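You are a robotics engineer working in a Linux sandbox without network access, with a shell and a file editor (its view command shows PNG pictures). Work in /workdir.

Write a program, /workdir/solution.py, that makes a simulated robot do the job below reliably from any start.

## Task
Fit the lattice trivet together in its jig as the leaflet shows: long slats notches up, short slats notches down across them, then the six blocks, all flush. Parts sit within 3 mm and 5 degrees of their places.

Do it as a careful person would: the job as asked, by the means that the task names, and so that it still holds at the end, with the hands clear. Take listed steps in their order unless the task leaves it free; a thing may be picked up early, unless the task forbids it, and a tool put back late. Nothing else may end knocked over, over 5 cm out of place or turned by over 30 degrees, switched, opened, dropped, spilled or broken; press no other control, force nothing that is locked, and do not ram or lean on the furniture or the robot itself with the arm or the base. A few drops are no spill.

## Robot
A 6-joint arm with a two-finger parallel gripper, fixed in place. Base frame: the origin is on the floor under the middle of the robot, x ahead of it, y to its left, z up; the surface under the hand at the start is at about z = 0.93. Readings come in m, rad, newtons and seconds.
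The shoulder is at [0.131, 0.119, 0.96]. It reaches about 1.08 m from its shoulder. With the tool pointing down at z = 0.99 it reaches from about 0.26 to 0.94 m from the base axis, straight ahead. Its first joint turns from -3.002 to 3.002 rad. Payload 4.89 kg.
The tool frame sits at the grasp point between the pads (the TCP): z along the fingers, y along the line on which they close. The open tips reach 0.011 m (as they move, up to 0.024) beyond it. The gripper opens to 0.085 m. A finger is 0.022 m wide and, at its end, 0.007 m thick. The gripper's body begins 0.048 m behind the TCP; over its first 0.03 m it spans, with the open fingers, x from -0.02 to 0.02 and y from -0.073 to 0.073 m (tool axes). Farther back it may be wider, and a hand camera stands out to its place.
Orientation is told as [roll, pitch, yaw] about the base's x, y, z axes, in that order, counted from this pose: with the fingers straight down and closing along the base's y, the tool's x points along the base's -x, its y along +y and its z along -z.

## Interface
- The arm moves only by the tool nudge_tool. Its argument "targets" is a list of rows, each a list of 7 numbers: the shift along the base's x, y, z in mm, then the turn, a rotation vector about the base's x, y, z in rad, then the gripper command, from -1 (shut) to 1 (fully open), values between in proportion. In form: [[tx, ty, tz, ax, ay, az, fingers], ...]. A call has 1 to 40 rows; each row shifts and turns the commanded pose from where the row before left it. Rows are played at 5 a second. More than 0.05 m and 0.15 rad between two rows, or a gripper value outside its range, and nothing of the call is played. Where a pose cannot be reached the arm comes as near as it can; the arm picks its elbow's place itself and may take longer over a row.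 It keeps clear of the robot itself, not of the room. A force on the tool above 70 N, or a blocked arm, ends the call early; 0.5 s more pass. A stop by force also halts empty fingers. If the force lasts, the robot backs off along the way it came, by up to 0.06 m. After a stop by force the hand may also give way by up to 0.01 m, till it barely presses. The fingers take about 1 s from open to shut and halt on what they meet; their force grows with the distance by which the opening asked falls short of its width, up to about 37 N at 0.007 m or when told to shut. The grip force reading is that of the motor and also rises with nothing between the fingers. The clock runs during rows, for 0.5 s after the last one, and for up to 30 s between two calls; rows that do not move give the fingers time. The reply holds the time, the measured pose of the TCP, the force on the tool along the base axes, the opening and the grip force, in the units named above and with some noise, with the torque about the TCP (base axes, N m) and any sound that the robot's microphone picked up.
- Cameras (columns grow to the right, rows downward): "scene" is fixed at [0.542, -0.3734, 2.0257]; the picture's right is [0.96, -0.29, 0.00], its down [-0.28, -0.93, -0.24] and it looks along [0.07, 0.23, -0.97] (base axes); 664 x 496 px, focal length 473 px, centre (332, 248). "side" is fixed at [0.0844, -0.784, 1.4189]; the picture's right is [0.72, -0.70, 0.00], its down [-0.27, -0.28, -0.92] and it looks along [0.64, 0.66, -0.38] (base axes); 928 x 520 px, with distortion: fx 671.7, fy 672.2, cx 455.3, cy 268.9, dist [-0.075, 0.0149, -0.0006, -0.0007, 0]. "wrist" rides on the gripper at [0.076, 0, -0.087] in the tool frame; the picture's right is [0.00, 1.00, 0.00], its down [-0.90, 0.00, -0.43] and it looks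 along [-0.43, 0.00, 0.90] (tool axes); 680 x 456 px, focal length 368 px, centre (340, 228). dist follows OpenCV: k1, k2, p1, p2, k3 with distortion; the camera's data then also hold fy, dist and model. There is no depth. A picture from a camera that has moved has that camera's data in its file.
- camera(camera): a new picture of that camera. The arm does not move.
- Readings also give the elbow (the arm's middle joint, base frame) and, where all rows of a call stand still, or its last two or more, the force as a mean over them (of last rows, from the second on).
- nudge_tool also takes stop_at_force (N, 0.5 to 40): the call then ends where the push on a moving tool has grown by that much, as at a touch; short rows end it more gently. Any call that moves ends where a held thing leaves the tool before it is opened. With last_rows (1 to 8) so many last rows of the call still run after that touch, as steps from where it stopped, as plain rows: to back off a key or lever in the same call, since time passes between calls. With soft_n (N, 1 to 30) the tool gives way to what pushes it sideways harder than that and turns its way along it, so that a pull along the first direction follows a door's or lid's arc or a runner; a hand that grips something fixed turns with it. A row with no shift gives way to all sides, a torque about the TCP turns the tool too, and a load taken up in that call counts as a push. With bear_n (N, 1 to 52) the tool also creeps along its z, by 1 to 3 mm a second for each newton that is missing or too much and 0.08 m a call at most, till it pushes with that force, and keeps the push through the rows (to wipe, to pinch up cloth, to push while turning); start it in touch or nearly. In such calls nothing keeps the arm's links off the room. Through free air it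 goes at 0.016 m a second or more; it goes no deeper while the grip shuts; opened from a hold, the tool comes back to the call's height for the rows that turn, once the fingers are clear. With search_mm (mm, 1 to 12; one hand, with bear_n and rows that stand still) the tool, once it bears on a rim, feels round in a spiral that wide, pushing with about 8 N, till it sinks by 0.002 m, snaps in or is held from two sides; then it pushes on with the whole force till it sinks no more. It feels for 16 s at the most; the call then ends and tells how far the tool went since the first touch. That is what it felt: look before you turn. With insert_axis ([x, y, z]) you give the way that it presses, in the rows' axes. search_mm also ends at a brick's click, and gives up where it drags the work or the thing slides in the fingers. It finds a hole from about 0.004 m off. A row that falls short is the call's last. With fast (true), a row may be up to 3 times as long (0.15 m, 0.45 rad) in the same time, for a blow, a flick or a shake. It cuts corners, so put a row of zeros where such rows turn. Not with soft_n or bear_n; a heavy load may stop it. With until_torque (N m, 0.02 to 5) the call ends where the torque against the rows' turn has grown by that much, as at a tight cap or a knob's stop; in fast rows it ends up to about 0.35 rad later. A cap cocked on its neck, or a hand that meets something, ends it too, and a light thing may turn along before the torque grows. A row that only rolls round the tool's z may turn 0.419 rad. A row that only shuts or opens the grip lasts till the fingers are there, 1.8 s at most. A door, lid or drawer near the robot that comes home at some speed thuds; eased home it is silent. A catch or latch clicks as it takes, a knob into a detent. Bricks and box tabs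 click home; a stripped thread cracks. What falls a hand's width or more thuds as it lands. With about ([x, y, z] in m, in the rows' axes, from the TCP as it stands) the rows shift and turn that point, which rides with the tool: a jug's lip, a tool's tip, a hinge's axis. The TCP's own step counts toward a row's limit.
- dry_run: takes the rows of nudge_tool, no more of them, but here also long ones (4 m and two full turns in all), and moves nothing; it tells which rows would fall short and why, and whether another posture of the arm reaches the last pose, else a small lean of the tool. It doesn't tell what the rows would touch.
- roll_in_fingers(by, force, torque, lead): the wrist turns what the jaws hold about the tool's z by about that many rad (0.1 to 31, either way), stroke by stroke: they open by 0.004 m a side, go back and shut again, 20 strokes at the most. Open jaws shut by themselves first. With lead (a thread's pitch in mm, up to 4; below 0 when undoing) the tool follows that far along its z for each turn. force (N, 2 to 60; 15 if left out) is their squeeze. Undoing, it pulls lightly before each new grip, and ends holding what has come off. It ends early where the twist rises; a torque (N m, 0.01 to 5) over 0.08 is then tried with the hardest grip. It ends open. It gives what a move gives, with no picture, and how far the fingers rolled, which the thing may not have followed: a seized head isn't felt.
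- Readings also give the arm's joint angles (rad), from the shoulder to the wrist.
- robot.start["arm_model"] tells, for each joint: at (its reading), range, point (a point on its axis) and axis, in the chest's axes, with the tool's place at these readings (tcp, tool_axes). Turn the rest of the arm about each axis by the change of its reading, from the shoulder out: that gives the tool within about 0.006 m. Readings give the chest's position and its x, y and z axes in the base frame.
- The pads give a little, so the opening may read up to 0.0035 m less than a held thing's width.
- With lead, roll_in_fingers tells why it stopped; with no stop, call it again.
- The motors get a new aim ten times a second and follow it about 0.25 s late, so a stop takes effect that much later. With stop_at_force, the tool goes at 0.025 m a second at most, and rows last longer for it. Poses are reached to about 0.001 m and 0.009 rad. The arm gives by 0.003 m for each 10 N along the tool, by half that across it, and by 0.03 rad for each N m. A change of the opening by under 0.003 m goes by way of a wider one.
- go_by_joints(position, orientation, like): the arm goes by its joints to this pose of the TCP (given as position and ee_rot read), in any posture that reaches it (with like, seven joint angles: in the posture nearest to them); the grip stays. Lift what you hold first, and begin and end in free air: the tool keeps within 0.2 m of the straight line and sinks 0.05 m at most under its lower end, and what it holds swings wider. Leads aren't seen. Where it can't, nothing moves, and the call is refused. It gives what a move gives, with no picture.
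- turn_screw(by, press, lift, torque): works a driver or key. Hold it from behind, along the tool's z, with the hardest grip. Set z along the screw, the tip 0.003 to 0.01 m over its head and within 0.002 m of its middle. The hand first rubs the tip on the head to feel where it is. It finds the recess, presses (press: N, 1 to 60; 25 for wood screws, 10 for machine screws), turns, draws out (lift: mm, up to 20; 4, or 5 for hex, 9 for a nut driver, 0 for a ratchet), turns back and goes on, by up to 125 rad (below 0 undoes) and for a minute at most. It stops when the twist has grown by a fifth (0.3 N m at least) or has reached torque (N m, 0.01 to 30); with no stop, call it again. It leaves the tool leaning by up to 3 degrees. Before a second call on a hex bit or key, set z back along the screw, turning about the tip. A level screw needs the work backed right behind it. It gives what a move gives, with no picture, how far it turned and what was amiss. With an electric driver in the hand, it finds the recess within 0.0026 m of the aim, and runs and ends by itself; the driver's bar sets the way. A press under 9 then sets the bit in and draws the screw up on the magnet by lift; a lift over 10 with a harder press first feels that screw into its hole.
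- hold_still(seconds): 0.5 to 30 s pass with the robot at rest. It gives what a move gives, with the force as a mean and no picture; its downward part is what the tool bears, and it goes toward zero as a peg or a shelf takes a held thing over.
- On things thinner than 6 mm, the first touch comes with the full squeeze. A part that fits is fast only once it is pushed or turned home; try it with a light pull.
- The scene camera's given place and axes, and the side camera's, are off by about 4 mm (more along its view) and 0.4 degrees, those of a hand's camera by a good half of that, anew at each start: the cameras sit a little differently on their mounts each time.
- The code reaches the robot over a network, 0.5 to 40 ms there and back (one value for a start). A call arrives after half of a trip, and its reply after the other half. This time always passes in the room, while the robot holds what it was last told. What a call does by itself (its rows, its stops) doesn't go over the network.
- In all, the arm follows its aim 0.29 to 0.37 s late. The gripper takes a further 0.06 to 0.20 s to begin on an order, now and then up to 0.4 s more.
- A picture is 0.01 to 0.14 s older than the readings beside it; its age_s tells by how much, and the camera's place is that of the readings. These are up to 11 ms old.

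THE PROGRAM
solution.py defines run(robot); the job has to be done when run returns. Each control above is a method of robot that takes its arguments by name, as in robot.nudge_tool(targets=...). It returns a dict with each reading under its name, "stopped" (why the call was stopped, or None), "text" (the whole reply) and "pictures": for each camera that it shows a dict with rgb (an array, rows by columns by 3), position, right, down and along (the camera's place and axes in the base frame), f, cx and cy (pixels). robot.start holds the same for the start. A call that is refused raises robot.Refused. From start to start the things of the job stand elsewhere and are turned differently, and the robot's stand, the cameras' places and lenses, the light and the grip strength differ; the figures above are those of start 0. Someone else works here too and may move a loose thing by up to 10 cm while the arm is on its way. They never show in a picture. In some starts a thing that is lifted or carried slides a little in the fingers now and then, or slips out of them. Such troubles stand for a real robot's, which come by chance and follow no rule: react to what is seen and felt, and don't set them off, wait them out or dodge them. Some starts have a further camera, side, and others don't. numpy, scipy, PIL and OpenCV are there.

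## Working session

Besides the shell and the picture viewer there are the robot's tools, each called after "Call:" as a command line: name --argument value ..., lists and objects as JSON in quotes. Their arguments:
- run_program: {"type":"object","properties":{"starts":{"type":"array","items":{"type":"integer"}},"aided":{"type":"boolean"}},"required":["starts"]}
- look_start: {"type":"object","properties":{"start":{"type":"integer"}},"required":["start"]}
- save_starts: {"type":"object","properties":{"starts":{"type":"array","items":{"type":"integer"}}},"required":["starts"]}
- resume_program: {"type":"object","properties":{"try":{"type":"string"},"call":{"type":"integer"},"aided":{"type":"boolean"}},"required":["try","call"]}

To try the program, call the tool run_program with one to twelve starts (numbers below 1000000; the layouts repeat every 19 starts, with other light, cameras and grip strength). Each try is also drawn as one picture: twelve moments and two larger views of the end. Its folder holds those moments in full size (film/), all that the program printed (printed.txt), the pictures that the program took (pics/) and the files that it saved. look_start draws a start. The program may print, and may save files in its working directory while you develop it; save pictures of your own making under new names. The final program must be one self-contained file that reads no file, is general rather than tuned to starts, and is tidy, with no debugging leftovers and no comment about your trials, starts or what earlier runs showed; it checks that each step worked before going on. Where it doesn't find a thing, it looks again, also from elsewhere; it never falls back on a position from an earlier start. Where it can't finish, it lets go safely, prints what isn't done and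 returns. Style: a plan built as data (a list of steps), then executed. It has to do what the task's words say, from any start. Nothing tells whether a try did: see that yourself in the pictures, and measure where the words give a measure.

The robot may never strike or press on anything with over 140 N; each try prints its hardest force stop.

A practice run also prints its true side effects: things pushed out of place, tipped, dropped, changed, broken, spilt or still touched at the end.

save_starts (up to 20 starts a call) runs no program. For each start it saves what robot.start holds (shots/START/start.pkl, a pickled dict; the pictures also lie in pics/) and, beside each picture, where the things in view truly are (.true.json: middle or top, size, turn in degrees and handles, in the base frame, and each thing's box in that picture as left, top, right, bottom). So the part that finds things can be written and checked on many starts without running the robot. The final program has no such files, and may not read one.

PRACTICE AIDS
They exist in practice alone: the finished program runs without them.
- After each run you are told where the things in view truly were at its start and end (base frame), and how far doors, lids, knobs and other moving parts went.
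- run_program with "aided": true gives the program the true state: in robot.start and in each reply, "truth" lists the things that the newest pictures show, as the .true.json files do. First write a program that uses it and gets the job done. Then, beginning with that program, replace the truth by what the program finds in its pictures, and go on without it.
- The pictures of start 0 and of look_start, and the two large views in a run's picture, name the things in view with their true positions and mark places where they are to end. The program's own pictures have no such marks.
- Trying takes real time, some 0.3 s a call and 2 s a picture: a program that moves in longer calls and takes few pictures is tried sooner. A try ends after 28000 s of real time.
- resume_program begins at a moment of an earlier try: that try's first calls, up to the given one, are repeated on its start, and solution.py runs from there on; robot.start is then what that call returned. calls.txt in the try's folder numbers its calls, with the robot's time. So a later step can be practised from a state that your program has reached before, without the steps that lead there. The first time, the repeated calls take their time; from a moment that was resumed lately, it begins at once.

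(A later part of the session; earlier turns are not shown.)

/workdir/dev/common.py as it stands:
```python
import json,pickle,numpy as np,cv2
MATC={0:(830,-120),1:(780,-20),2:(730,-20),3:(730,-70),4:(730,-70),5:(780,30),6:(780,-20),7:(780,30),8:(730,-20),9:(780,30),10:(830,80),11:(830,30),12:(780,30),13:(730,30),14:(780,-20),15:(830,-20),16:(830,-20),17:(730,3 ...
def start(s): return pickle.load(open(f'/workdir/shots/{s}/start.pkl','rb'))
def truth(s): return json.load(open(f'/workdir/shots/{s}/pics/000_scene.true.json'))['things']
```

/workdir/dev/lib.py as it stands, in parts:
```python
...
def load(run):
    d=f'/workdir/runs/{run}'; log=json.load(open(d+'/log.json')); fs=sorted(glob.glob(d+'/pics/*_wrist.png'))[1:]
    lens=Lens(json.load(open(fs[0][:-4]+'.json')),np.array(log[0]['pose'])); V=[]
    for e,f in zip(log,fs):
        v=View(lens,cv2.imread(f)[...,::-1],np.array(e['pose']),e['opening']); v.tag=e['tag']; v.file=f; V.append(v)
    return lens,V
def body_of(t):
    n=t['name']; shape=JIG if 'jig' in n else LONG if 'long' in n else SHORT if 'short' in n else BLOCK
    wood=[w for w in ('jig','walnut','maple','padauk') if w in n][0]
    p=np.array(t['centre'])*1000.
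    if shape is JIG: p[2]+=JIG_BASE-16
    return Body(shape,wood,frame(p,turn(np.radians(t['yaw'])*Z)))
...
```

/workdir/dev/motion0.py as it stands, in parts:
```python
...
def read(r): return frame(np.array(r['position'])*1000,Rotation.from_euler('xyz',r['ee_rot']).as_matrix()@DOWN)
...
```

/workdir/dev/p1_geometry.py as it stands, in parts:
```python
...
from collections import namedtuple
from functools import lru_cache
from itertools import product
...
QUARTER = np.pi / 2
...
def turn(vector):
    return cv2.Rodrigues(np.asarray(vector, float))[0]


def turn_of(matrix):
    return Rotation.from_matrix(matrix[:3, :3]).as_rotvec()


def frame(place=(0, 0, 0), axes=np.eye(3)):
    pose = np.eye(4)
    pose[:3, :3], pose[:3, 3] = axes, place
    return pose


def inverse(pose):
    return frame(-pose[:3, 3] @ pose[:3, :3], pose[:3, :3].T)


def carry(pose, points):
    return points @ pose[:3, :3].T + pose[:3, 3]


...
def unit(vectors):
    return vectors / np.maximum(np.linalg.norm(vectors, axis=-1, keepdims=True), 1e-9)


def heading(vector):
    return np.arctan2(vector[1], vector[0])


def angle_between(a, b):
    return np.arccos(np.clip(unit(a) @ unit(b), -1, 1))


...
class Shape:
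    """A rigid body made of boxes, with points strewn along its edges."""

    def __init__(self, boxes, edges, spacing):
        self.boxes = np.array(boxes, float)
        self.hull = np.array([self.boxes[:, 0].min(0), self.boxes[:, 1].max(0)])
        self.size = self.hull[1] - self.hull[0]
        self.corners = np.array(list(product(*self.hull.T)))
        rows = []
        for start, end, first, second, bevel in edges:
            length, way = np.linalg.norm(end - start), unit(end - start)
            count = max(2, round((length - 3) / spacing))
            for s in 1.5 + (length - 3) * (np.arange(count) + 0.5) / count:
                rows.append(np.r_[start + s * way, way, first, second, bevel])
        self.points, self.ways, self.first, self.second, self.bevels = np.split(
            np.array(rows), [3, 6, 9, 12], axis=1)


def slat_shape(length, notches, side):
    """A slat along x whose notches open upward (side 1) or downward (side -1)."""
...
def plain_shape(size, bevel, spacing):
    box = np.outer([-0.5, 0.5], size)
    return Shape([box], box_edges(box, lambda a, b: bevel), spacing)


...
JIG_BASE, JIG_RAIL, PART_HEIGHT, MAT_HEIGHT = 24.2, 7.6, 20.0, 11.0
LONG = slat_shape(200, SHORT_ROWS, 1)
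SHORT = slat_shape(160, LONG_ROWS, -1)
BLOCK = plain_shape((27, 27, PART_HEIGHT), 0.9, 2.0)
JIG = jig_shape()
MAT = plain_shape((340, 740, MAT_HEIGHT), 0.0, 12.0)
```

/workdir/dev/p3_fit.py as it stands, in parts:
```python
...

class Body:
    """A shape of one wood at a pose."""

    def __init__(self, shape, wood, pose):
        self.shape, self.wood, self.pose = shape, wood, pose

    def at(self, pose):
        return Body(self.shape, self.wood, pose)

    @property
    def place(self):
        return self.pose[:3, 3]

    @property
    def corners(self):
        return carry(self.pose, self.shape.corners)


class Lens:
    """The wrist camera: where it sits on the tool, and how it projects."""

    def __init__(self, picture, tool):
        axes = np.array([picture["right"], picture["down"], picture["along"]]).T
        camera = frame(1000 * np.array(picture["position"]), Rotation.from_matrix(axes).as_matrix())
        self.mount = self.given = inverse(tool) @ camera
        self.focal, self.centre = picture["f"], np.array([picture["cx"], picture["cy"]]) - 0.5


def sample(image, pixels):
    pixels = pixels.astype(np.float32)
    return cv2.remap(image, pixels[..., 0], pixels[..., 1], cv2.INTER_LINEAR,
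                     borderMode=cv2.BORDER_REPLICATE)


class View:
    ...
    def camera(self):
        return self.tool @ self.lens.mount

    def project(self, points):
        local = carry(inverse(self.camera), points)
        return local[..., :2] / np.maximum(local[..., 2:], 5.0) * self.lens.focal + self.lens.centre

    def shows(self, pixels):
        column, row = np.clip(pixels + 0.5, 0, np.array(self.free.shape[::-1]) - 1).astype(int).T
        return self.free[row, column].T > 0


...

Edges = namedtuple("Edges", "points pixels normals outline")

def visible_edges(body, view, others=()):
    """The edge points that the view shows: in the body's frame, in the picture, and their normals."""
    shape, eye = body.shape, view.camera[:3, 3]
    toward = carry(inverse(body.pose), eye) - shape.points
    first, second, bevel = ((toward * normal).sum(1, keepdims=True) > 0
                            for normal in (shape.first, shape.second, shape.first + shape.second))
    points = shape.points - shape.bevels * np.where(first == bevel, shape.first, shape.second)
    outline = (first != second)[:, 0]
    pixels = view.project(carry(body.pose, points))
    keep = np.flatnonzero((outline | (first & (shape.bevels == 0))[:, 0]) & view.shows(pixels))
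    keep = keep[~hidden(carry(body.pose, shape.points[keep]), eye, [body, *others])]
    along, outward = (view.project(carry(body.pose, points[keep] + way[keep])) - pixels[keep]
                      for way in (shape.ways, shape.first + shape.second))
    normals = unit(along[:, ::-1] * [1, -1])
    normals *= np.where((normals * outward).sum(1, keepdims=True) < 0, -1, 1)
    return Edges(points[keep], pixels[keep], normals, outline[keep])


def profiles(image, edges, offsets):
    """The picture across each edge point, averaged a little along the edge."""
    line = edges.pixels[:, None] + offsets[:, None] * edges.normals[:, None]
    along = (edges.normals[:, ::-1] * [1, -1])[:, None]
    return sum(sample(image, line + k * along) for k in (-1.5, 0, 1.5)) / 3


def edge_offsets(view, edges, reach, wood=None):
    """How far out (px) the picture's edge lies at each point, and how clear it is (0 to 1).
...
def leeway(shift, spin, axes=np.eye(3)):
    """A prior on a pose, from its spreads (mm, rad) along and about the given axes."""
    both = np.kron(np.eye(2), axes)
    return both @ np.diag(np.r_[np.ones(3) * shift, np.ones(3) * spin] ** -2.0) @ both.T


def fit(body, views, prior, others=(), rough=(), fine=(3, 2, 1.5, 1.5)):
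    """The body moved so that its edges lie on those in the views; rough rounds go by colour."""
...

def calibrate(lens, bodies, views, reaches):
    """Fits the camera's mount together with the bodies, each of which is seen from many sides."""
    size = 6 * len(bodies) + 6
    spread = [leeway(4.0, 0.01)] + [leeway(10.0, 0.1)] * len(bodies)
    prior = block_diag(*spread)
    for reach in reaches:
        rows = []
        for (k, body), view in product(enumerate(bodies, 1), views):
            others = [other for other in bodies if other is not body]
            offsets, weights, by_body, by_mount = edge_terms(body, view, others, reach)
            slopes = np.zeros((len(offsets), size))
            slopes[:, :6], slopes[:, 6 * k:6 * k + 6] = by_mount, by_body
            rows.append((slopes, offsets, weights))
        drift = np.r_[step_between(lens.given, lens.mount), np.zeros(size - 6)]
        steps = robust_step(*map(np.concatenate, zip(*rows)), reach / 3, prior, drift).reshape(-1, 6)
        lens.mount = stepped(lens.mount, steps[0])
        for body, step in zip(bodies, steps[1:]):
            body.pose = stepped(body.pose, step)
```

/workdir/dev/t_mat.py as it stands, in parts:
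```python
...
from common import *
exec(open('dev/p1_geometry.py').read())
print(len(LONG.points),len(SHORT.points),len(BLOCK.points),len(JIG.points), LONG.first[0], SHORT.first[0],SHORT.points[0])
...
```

```bash
cd /workdir && python3 - <<'EOF'
s=open('dev/p3_fit.py').read()
s=s.replace('''class Body:''','''# Colours as (log R/G, log G/B), counted from the mat's colour, and their common spread.
TINTS = {"mat": (0.0, 0.0), "table": (0.19, 0.065), "maple": (0.20, 0.20), "walnut": (0.345, 0.15),
         "padauk": (0.83, 0.28), "jig": (0.305, 0.28)}
TINT_SPREAD = np.array([[0.62, 0.78], [-0.78, 0.62]]) / [[0.045], [0.025]]


def tint_of(rgb):
    return -np.diff(np.log(rgb + 6.0), axis=-1)


class Body:''')
s=s.replace('''picture["cy"]]) - 0.5
''','''picture["cy"]]) - 0.5
        self.mat_tint = np.zeros(2)
''').replace('"""The wrist camera: where it sits on the tool, and how it projects."""','"""The wrist camera: where it sits on the tool, how it projects, how it sees the mat\'s colour."""')
s=s.replace('''    def project(self, points):''','''    @cached_property
    def woods(self):
        """For each material, how likely it is at each pixel."""
        tint = ((tint_of(self.image) - self.lens.mat_tint) @ TINT_SPREAD.T).astype(np.float32)
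        means = (np.array(list(TINTS.values())) @ TINT_SPREAD.T).astype(np.float32)
        fits = np.tensordot(means, tint, (1, 2)) - (means ** 2).sum(1)[:, None, None] / 2
        odds = np.exp(fits - fits.max(0))
        return dict(zip(TINTS, odds / odds.sum(0)))

    def project(self, points):''')
s=s.replace('''def calibrate(''','''def agreement(body, views, others=()):
    """How well the views bear the body out (0 to 1): by its edges, and by its colour within them."""
    marks = [np.zeros(12)]
    for view in views:
        edges = visible_edges(body, view, others)
        if len(edges.points):
            offsets, clear = edge_offsets(view, edges, 2.5)
            inside = profiles(view.woods[body.wood], edges, np.array([-3.0]))[:, 0]
            marks.append(clear * np.exp(-0.5 * (offsets / 0.8) ** 2) * (0.3 + 0.7 * inside))
    return np.concatenate(marks).mean()


def calibrate(''')
open('dev/p3_fit.py','w').write(s)
s=open('dev/p1_geometry.py').read()
s=s.replace("import lru_cache","import cached_property, lru_cache")
open('dev/p1_geometry.py','w').write(s)
EOF
cat > dev/p4_find.py <<'EOF'


# ---------------------------------------------------------------- finding things

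def level_grid(centre, half, step):
    """A level square of points; rows go along the base's x and columns along its y."""
    ticks = np.arange(-half, half + step / 2, step)
    return centre + ticks[:, None, None] * X + ticks[None, :, None] * Y


def chart(views, woods, grid):
    """How much the grid's points look like one of the woods, by the views that face them best."""
    total, weight = np.zeros(grid.shape[:2]), np.full(grid.shape[:2], 1e-4)
    for view in views:
        pixels = view.project(grid)
        facing = unit(view.camera[:3, 3] - grid)[..., 2] ** 6 * view.shows(pixels)
        total += facing * sum(sample(view.woods[wood], pixels) for wood in woods)
        weight += facing
    return (total / weight).astype(np.float32)


def rectangles(image, grid, size, count, yaws, margin=10.0):
    """The places and yaws at which the chart looks most like a rectangle of that size."""
    step = grid[1, 0, 0] - grid[0, 0, 0]
    spots = level_grid(np.zeros(3), step * np.ceil((np.hypot(*size) / 2 + 3 * margin) / step), step)
    marks = []
    for yaw in yaws:
        out = abs(spots @ turn(yaw * Z))[..., :2] - np.array(size) / 2
        ring = (out.max(2) > 0.7 * margin) & (out.max(2) < 1.7 * margin)
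        ends = ring & (out[..., 1] < 0)
        kernel = sum(share * zone / zone.sum() for share, zone in
                     ((1.0, out.max(2) <= 0), (-0.6, ring), (-0.4, ends)))
        marks.append(cv2.filter2D(image, -1, kernel.astype(np.float32), borderType=cv2.BORDER_CONSTANT))
    best, which = np.max(marks, 0), np.argmax(marks, 0)
    found = []
    while len(found) < count and best.max() > 0.15:
        peak = np.unravel_index(best.argmax(), best.shape)
        pose = frame(grid[peak], turn(yaws[which[peak]] * Z))
        found.append(pose)
        best[(abs(carry(inverse(pose), grid)[..., :2]) < np.array(size) / 2 + margin).all(2)] = 0
    return found


def mat_in_scene(picture):
    """The mat's pose from the fixed camera, where it is the one greenish field on the table."""
    grid = level_grid(np.array([800.0, 0.0, TABLE_GUESS + MAT_HEIGHT / 2]), 850, 5.0)
    local = (grid - 1000 * np.array(picture["position"])) @ np.array(
        [picture["right"], picture["down"], picture["along"]]).T
    pixels = local[..., :2] / local[..., 2:] * picture["f"] + [picture["cx"], picture["cy"]]
    inside = ((pixels > 0) & (pixels < picture["rgb"].shape[1::-1])).all(2)
    green = tint_of(sample(picture["rgb"].astype(np.float32), pixels)) @ [-0.75, 0.25]
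    usual = np.median(green[inside & (abs(grid[..., 0] - 800) < 300)])
    image = (np.clip((green - usual) / 0.12, 0, 1) * inside).astype(np.float32)
    found = rectangles(image, grid, MAT.size[:2], 1, np.radians(np.arange(-12, 13, 2)), 25.0)
    return Body(MAT, "mat", found[0]) if found else None


def mat_tint(mat, views):
    """The mat's colour as the wrist camera sees it."""
    spots = carry(mat.pose, level_grid(np.zeros(3), 0.45, 0.02) * MAT.size)
    tints = np.concatenate([tint_of(sample(view.image, view.project(spots)))[view.shows(view.project(spots))]
                            for view in views])
    return np.median(tints[np.linalg.norm(tints - np.median(tints, 0), axis=1) < 0.08], 0)


def attitudes(shape):
    """The ways in which a thing may lie, the likelier ones first."""
    if shape is JIG:
        return [[np.eye(3)]]
    if shape is BLOCK:
        yaws = [turn(a * Z) for a in np.radians(np.arange(0, 180, 30))]
        slopes = [turn(0.5 * turn(a * Z) @ X) for a in np.radians(np.arange(0, 360, 60))]
        return [yaws[:3], [yaw @ turn(QUARTER * X) for yaw in yaws],
                [slope @ yaw for slope in slopes for yaw in yaws[:3]]]
    rolls = [turn(k * QUARTER * X) for k in (0, 2, 1, 3)]
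    return [rolls, [turn(pitch * Y) @ roll for pitch in (-0.16, 0.16) for roll in rolls]]


def best_fit(guesses, views, others, prior, keep=3):
    """Of several guesses at one thing, the one that fits the views best, and its agreement."""
    rough = [fit(guess, views, prior, others, rough=(14, 10, 7, 5), fine=(3,)) for guess in guesses]
    rough.sort(key=lambda body: -agreement(body, views, others))
    fine = [fit(body, views, prior, others, fine=(4, 3, 2, 1.5, 1.5)) for body in rough[:keep]]
    return max(((agreement(body, views, others), body) for body in fine), key=lambda pair: pair[0])


def facing_views(views, place, count=5):
    """Those views that have the place in the picture, the nearest first."""
    views = [view for view in views if view.shows(view.project(place[None]))[0]]
    return sorted(views, key=lambda view: np.linalg.norm(view.camera[:3, 3] - place))[:count]


def identify(shape, wood, pose, views, others):
    """Tries all the ways in which such a thing may lie about there."""
    views, results = facing_views(views, pose[:3, 3]), [(0.0, None)]
    for group in attitudes(shape) if views else ():
        guesses = [Body(shape, wood, pose @ frame(axes=axes)) for axes in group]
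        results.append(best_fit(guesses, views, others, leeway(10.0, 0.2)))
        if results[-1][0] > SURE:
            break
    return max(results, key=lambda pair: pair[0])


def proposals(shape, wood, views, grid, count):
    image = chart(views, list(TINTS)[2:] if shape is JIG else [wood], grid)
    yaws = np.radians(np.arange(0, 180, 4)) if shape is not BLOCK else np.array([0.0, QUARTER])
    return rectangles(image, grid, shape.size[:2], count, yaws)


SURE, LIKELY = 0.8, 0.45
TABLE_GUESS = 930.0
EOF
cat > dev/t_find.py <<'EOF'
exec(open('/workdir/dev/lib.py').read())
from common import start
if len(sys.argv)<2:
    for s in range(19):
        m=mat_in_scene(start(s)['pictures']['scene']); print(s,m.place[:2]-MATC[s],round(np.degrees(heading(m.pose[:3,0]))),end=' | ')
    sys.exit()
for s in map(int,sys.argv[1:]):
    t0=time.time(); lens,V=load(f'007_start{s}'); mat=mat_in_scene(start(s)['pictures']['scene']); lens.mat_tint=mat_tint(mat,V[:12])
    grid=level_grid(mat.place+[-100,-50,25],620,4.); p=proposals(JIG,'jig',V[:12],grid,1)[0]; sc,jig=identify(JIG,'jig',p,V[:12],[])
    calibrate(lens,[jig],V[:18],[8,6,4,3,2,1.5]); T=truth(s)
    mat=fit(mat,V[:12],leeway(15,[.005,.005,.03]),[jig],rough=(20,12,6),fine=(3,2,1.5))
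    print('==',s,'jig',round(sc,2),round(agreement(jig,V[:18]),2),jig.place-body_of(T[0]).place,'mat',mat.place-[*MATC[s],935.5],turn_of(mat.pose)*57.3,round(time.time()-t0,1))
    grid=level_grid(mat.place+[-100,-50,11],620,3.)
    for shape,wood,n in ((LONG,'walnut',2),(LONG,'maple',2),(SHORT,'walnut',2),(SHORT,'maple',3),(BLOCK,'padauk',4),(BLOCK,'walnut',2)):
        out=''
        for p in proposals(shape,wood,V[:12],grid,n+3):
            sc,b=identify(shape,wood,p,V[:18],[jig])
            if b is None: continue
            c=[t for t in T if body_of(t).shape is shape and wood in t['name'] and np.linalg.norm(body_of(t).place-b.place)<15]
            tilt=np.degrees(angle_between(b.pose[:3,2],Z)); tilt=min(tilt,180-tilt) if shape is BLOCK else tilt
            out+=f" {sc:.2f}"+(f"[{np.linalg.norm(body_of(c[0]).place-b.place):.1f} {tilt:.0f}/{c[0]['tilt']}]" if c else 'x')
        print(int(shape.size[0]),wood,n,out)
    print(round(time.time()-t0,1))
EOF
python3 dev/t_find.py; echo; python3 dev/t_find.py 0 1 > /tmp/o1 & python3 dev/t_find.py 2 14 > /tmp/o2; wait; cat /tmp/o1 /tmp/o2
```

```text
0 [-10.  -5.] 0 | 1 [10. -5.] 2 | 2 [-5.  5.] -2 | 3 [10.  0.] 2 | 4 [ 5. 10.] -2 | 5 [-5. -5.] -2 | 6 [-5.  0.] -2 | 7 [ 0. 10.] -2 | 8 [-5.  5.] -2 | 9 [-10.  -5.] 0 | 10 [ 0. 10.] 0 | 11 [ 5. -5.] 2 | 12 [5. 5.] 0 | 13 [-5. 10.] 0 | 14 [-10.  10.] -2 | 15 [-10. -10.] 0 | 16 [5. 0.] 2 | 17 [0. 5.] 2 | 18 [0. 5.] 0 | 
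== 0 jig 0.7 0.75 [-0.16  0.1  -0.69] mat [ 3.16  2.06 -7.07] [-0.04 -0.19  0.01] 2.2
200 walnut 2  0.67x 0.79[0.7 1/0] 0.78[0.9 1/0] 0.68x 0.40x
200 maple 2  0.78[1.5 1/0] 0.60x 0.86[0.5 1/0] 0.60x 0.65x
160 walnut 2  0.86[0.6 1/0] 0.82[0.9 0/0] 0.77x 0.78x 0.43x
160 maple 3  0.84[0.5 1/0] 0.89[0.9 1/0] 0.84[0.7 3/0] 0.77x 0.85x 0.59x
27 padauk 4  0.84[0.4 89/90] 0.86[1.1 1/0] 0.78[0.9 28/28] 0.80[0.8 1/0] 0.16x 0.17x 0.20x
27 walnut 2  0.76[0.4 0/0] 0.75[0.1 1/0] 0.34x 0.33x 0.36x
19.6
== 1 jig 0.7 0.76 [ 0.   -0.07 -0.86] mat [ 2.95  1.18 -7.91] [ 0.25 -0.1  -0.02] 1.8
200 walnut 2  0.57x 0.78[0.7 0/0] 0.79[0.7 1/0] 0.64x 0.39x
200 maple 2  0.77[0.5 0/0] 0.59x 0.86[0.6 0/0] 0.66x 0.58x
160 walnut 2  0.88[0.9 2/0] 0.85[0.6 0/0] 0.74x 0.75x 0.36x
160 maple 3  0.86[0.9 1/0] 0.82[0.8 1/0] 0.78[1.2 1/0] 0.73x 0.81x 0.55x
27 padauk 4  0.85[1.4 2/0] 0.80[0.6 88/90] 0.82[0.8 2/0] 0.79[1.4 26/27] 0.26x 0.18x 0.17x
27 walnut 2  0.73[0.8 29/32] 0.74[0.7 1/0] 0.51x 0.54x 0.51x
20.0
== 2 jig 0.69 0.76 [ 0.11  0.16 -0.28] mat [ 3.52  0.8  -8.92] [ 0.04  0.11 -0.01] 2.2
200 walnut 2  0.80[0.6 0/0] 0.59x 0.78[0.6 0/0] 0.54x 0.23x
200 maple 2  0.82[0.5 1/0] 0.55x 0.82[0.8 0/0] 0.66x 0.56x
160 walnut 2  0.85[1.3 1/0] 0.84[0.6 1/0] 0.77x 0.73x 0.42x
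160 maple 3  0.78[0.6 0/0] 0.77[1.0 91/90] 0.83[0.6 1/0] 0.78x 0.79x 0.44x
27 padauk 4  0.81[0.8 3/0] 0.79[0.7 5/0] 0.73[0.4 3/0] 0.79[1.0 1/0] 0.23x 0.14x
27 walnut 2  0.77[0.2 1/0] 0.68[0.2 1/0] 0.30x 0.31x 0.27x
20.8
== 14 jig 0.76 0.78 [-0.17 -0.27 -0.43] mat [ 3.04  1.65 -7.51] [-0.01 -0.2  -0.05] 1.7
200 walnut 2  0.80[0.8 0/0] 0.66x 0.78[0.6 0/0] 0.51x 0.13x
200 maple 2  0.76[0.9 90/90] 0.82[0.5 0/0] 0.66x 0.62x 0.64x
160 walnut 2  0.81[0.6 2/0] 0.79[0.7 1/0] 0.77x 0.75x 0.37x
160 maple 3  0.87[0.6 1/0] 0.74x 0.75[0.7 4/4] 0.81[0.4 0/0] 0.78x 0.29x
27 padauk 4  0.83[0.8 3/0] 0.83[1.5 27/26] 0.77[0.9 1/0] 0.79[0.8 1/0] 0.29x 0.19x 0.18x
27 walnut 2  0.80[0.7 1/0] 0.82[0.8 1/0] 0.37x 0.36x 0.39x
20.0
```

```bash
cd /workdir && cat > /tmp/m.py <<'EOF'
exec(open('/workdir/dev/lib.py').read())
import pickle
D=pickle.load(open('/tmp/cal.pkl','rb')); rows=[]
for s in (2,8,14):
    lens,V=load(f'007_start{s}'); lens.mount=D[s][0]; c=np.array([*MATC[s],941.])
    for name,n,t,h in (('-x',-X,Y,170),('+x',X,Y,170),('-y',-Y,X,370),('+y',Y,X,370)):
        for v in V[:12]:
            P=c+n*(h+np.arange(-8,8.1,1))[:,None,None]+t*np.arange(-140,140,4.)[None,:,None]; px=v.project(P); ok=v.shows(px).all(0)
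            side=(v.camera[:3,3]-c)@n-h
            if ok.sum()>50 and s==8 and abs(side)<260: print(name,int(side),np.median(sample(v.image,px)[:,ok,1],1).astype(int))
EOF
python3 /tmp/m.py
```

```text
-x 133 [141 141 142 148 169 195 209 212 205 188 166 149 136 123 120 122 126]
-x 133 [140 139 141 149 171 197 212 217 210 191 170 153 139 124 122 124 128]
+x -142 [133 133 138 153 174 182 166 131  97  81  80  83  87  92  96 101 104]
+x -145 [127 126 129 140 160 170 160 130  93  74  70  73  76  79  83  87  92]
-y -120 [ 97  99 104 115 131 143 144 134 120 108 102 102 103 105 108 110 112]
-y -120 [ 95  95  99 112 131 146 145 131 111 100  99 100 103 106 109 110 112]
+y -149 [149 149 156 168 185 200 206 200 186 173 166 164 165 168 169 170 170]
+y -150 [147 148 152 165 187 204 208 195 175 161 156 156 158 160 162 164 165]
```

```bash
cd /workdir && python3 - <<'EOF'
s=open('dev/p1_geometry.py').read()
s=s.replace('''            np.array(rows), [3, 6, 9, 12], axis=1)
''','''            np.array(rows), [3, 6, 9, 12], axis=1)
        ends = np.isclose(self.points[:, :1], self.hull[:, 0])
        self.groups = np.where(ends.any(1), 3 + ends.argmax(1), abs(self.ways).argmax(1))
''').replace('"""A rigid body made of boxes, with points strewn along its edges."""','''"""A rigid body made of boxes, with points strewn along its edges.

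    The points fall into five groups: one for each direction of edge, and one for each end.
    """''')
s+='MAT_FIELD = plain_shape((331, 731, 0.2), 0.0, 12.0)       # the mat\'s top within its light rim\n'
open('dev/p1_geometry.py','w').write(s)
s=open('dev/p3_fit.py').read()
s=s.replace('"points pixels normals outline"','"points pixels normals outline groups"').replace("normals, outline[keep])","normals, outline[keep], shape.groups[keep])")
a=s.index("def agreement"); b=s.index("def calibrate")
s=s[:a]+'''def agreement(body, views, others=()):
    """How well the views bear the body out (0 to 1), by its edges and by its colour within them.

    Each group of edges counts alike, and a poor one weighs most.
    """
    sums, counts = np.zeros(5), np.zeros(5)
    for view in views:
        edges = visible_edges(body, view, others)
        if len(edges.points):
            offsets, clear = edge_offsets(view, edges, 2.5)
            inside = profiles(view.woods[body.wood], edges, np.array([-3.0]))[:, 0]
            marks = clear * np.exp(-0.5 * (offsets / 0.8) ** 2) * (0.2 + 0.8 * inside)
            sums += np.bincount(edges.groups, marks, 5)
            counts += np.bincount(edges.groups, minlength=5)
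    overall = sums.sum() / (counts.sum() + 8)
    return 1 / np.mean(1 / ((sums + 4 * overall) / (counts + 4) + 1e-3))


'''+s[b:]
open('dev/p3_fit.py','w').write(s)
s=open('dev/p4_find.py').read()
s=s.replace('''def attitudes(''','''def fit_mat(mat, views, others):
    top = frame(MAT_HEIGHT / 2 * Z)
    field = Body(MAT_FIELD, "mat", mat.pose @ top)
    field = fit(field, views, leeway(15.0, [0.001, 0.001, 0.05]), others, rough=(25, 20, 12, 6, 4))
    return mat.at(field.pose @ inverse(top))


def attitudes(''').replace("0.8, 0.45","0.72, 0.45")
open('dev/p4_find.py','w').write(s)
s=open('dev/t_find.py').read()
s=s.replace("mat=fit(mat,V[:12],leeway(15,[.005,.005,.03]),[jig],rough=(20,12,6),fine=(3,2,1.5))","mat=fit_mat(mat,V[:12],[jig])").replace("if c else 'x')","if c else 'x'+(str((b.place-mat.place).astype(int)) if sc>.45 else ''))")
open('dev/t_find.py','w').write(s)
EOF
python3 dev/t_find.py 0 1 3 8 > /tmp/o1 & python3 dev/t_find.py 2 14 11 18 > /tmp/o2; wait; cat /tmp/o1 /tmp/o2
```

```text
== 0 jig 0.7 0.76 [-0.16  0.1  -0.69] mat [-0.88 -0.23 -0.5 ] [ 0.01 -0.05 -0.01] 2.0
200 walnut 2  0.75[0.7 1/0] 0.74[0.9 1/0] 0.27x 0.26x 0.18x
200 maple 2  0.69[1.5 1/0] 0.83[0.6 1/0] 0.25x 0.16x 0.15x
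160 walnut 2  0.81[0.6 1/0] 0.82[0.9 0/0] 0.59x[115 283  15] 0.63x[ 30 165  15] 0.28x
160 maple 3  0.73[0.5 1/0] 0.88[0.9 1/0] 0.69[0.7 3/0] 0.58x[-185  309    9] 0.74x[ 30 210  15] 0.14x
27 padauk 4  0.88[1.1 1/0] 0.87[0.4 89/90] 0.80[0.9 28/28] 0.81[0.8 1/0] 0.12x 0.13x 0.17x
27 walnut 2  0.77[0.4 0/0] 0.76[0.1 1/0] 0.35x 0.34x 0.30x
16.1
== 1 jig 0.73 0.77 [ 0.   -0.07 -0.86] mat [-0.75 -0.21 -0.47] [ 0.02 -0.07 -0.01] 1.5
200 walnut 2  0.72[0.7 1/0] 0.75[0.7 0/0] 0.11x 0.10x 0.10x
200 maple 2  0.77[0.5 0/0] 0.83[0.6 0/0] 0.34x 0.26x 0.25x
160 walnut 2  0.84[0.9 2/0] 0.81[0.6 0/0] 0.49x[ 30 255  15] 0.74x[  0 159  15] 0.11x
160 maple 3  0.77[0.9 1/0] 0.76[0.8 1/0] 0.68[1.2 1/0] 0.60x[ 54 333  16] 0.54x[ -9 210  15] 0.14x
27 padauk 4  0.88[1.4 2/0] 0.85[0.8 1/0] 0.82[0.6 88/90] 0.83[1.4 26/27] 0.27x 0.13x 0.17x
27 walnut 2  0.75[0.8 29/32] 0.75[0.7 1/0] 0.49x[ 101 -403    8] 0.53x[   5 -440    2] 0.52x[  63 -416    8]
16.3
== 3 jig 0.48 0.65 [-0.16 -0.25 -0.54] mat [-0.83 -0.46 -0.85] [-0.01 -0.01 -0.05] 1.4
200 walnut 2  0.67[1.1 1/0] 0.69[0.8 0/0] 0.22x 0.15x 0.09x
200 maple 2  0.73[0.5 1/0] 0.75[1.0 0/0] 0.24x 0.11x 0.25x
160 walnut 2  0.76[0.7 1/0] 0.71[0.9 0/0] 0.55x[ -9 165  15] 0.51x[ 19 267  15] 0.14x
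160 maple 3  0.69[0.7 11/9] 0.82[0.8 2/0] 0.68[1.2 1/0] 0.36x 0.63x[ -8 210  15] 0.22x
27 padauk 4  0.80[0.5 4/0] 0.83[1.4 2/0] 0.76[0.7 2/0] 0.82[0.8 3/0] 0.27x
27 walnut 2  0.82[0.4 5/0] 0.76[0.7 3/0] 0.38x 0.29x 0.31x
17.2
== 8 jig 0.39 0.67 [-0.19  0.08 -0.34] mat [-0.66  0.04 -0.61] [ 0.02 -0.01  0.01] 1.6
200 walnut 2  0.68[0.9 5/5] 0.65[0.9 2/0] 0.33x 0.08x 0.18x
200 maple 2  0.74[0.4 0/0] 0.80[0.3 0/0] 0.19x 0.35x 0.13x
160 walnut 2  0.74[1.1 5/4] 0.55x[-227  195   10] 0.66[0.5 1/0] 0.48x[ 30 255  15] 0.27x
160 maple 3  0.82[0.6 4/4] 0.74[0.3 1/0] 0.57[1.1 1/0] 0.44x 0.48x[ -9 210  15] 0.14x
27 padauk 4  0.86[0.5 3/0] 0.75[1.2 29/28] 0.80[0.6 2/0] 0.79[0.6 29/29]
27 walnut 2  0.71[0.3 0/0] 0.76[0.2 2/0] 0.47x[ -12 -467    4] 0.46x[  34 -427    0] 0.44x
17.2
== 2 jig 0.71 0.75 [ 0.11  0.16 -0.28] mat [-0.33 -0.05 -0.59] [ 0.02 -0.06  0.02] 2.0
200 walnut 2  0.70[0.6 0/0] 0.75[0.6 0/0] 0.15x 0.11x 0.17x
200 maple 2  0.75[0.5 1/0] 0.75[0.5 0/0] 0.17x 0.13x 0.25x
160 walnut 2  0.80[1.3 1/0] 0.77[0.6 1/0] 0.46x[ -9 165  15] 0.51x[ -9 255  15] 0.11x
160 maple 3  0.66[0.6 0/0] 0.76[0.6 1/0] 0.72[1.0 91/90] 0.43x 0.60x[ -9 210  15] 0.21x
27 padauk 4  0.86[0.5 2/0] 0.75[0.4 3/0] 0.83[0.7 4/0] 0.80[1.0 1/0] 0.21x
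27 walnut 2  0.79[0.2 1/0] 0.74[0.3 0/0] 0.32x 0.25x 0.27x
16.5
== 14 jig 0.74 0.75 [-0.17 -0.27 -0.43] mat [-0.84 -0.37 -0.54] [-0.02 -0.05 -0.01] 1.8
200 walnut 2  0.74[0.6 0/0] 0.73[0.8 0/0] 0.21x 0.09x 0.13x
200 maple 2  0.69[0.9 90/90] 0.78[0.5 0/0] 0.09x 0.09x 0.22x
160 walnut 2  0.79[0.6 2/0] 0.69[0.7 1/0] 0.45x[ -8 165  15] 0.47x[ 30 255  15] 0.08x
160 maple 3  0.79[0.5 1/0] 0.72[0.4 0/0] 0.58[0.7 4/4] 0.52x[ 49 392   0] 0.66x[ 31 210  15] 0.15x
27 padauk 4  0.80[1.4 2/0] 0.87[0.8 3/0] 0.85[1.5 27/26] 0.80[0.9 1/0] 0.26x 0.15x 0.12x
27 walnut 2  0.82[0.7 1/0] 0.85[0.8 1/0] 0.37x 0.36x 0.35x
18.5
== 11 jig 0.58 0.72 [-0.1   0.16 -0.99] mat [-0.85 -0.07 -0.81] [ 0.01 -0.07  0.  ] 1.6
200 walnut 2  0.75[1.7 1/0] 0.72[1.5 1/0] 0.08x 0.28x 0.26x
200 maple 2  0.83[0.5 0/0] 0.12x 0.81[1.9 1/0] 0.12x 0.25x
160 walnut 2  0.84[1.6 91/90] 0.73[0.3 1/0] 0.46x[ 30 255  14] 0.41x 0.12x
160 maple 3  0.86[0.8 0/0] 0.71[0.9 0/0] 0.68[1.0 5/4] 0.48x[ 26 334  14] 0.70x[ 30 210  14] 0.13x
27 padauk 4  0.89[1.1 3/0] 0.85[0.7 1/0] 0.84[0.9 3/0] 0.93[0.4 2/0] 0.12x 0.13x 0.13x
27 walnut 2  0.90[0.6 0/0] 0.84[1.0 89/90] 0.54x[-193 -222    7] 0.61x[-188 -303    2] 0.61x[-191 -262    4]
16.2
== 18 jig 0.72 0.75 [-0.04  0.08 -0.14] mat [-0.67  0.09  0.01] [-0.01 -0.06 -0.01] 1.4
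200 walnut 2  0.77[0.6 0/0] 0.28x 0.77[0.3 1/0] 0.17x 0.15x
200 maple 2  0.73[0.5 6/6] 0.82[0.2 0/0] 0.27x 0.11x 0.10x
160 walnut 2  0.85[0.3 0/0] 0.64[0.8 91/90] 0.51x[ -9 255  14] 0.44x 0.19x
160 maple 3  0.78[0.9 2/0] 0.80[0.2 1/0] 0.73[0.5 0/0] 0.44x 0.63x[ 30 210  15] 0.13x
27 padauk 4  0.81[0.6 1/0] 0.90[1.2 1/0] 0.83[0.4 26/25] 0.87[0.2 1/0] 0.16x 0.16x 0.13x
27 walnut 2  0.87[0.4 1/0] 0.84[0.1 1/0] 0.45x 0.49x[ -10 -373   20] 0.44x
17.3
```

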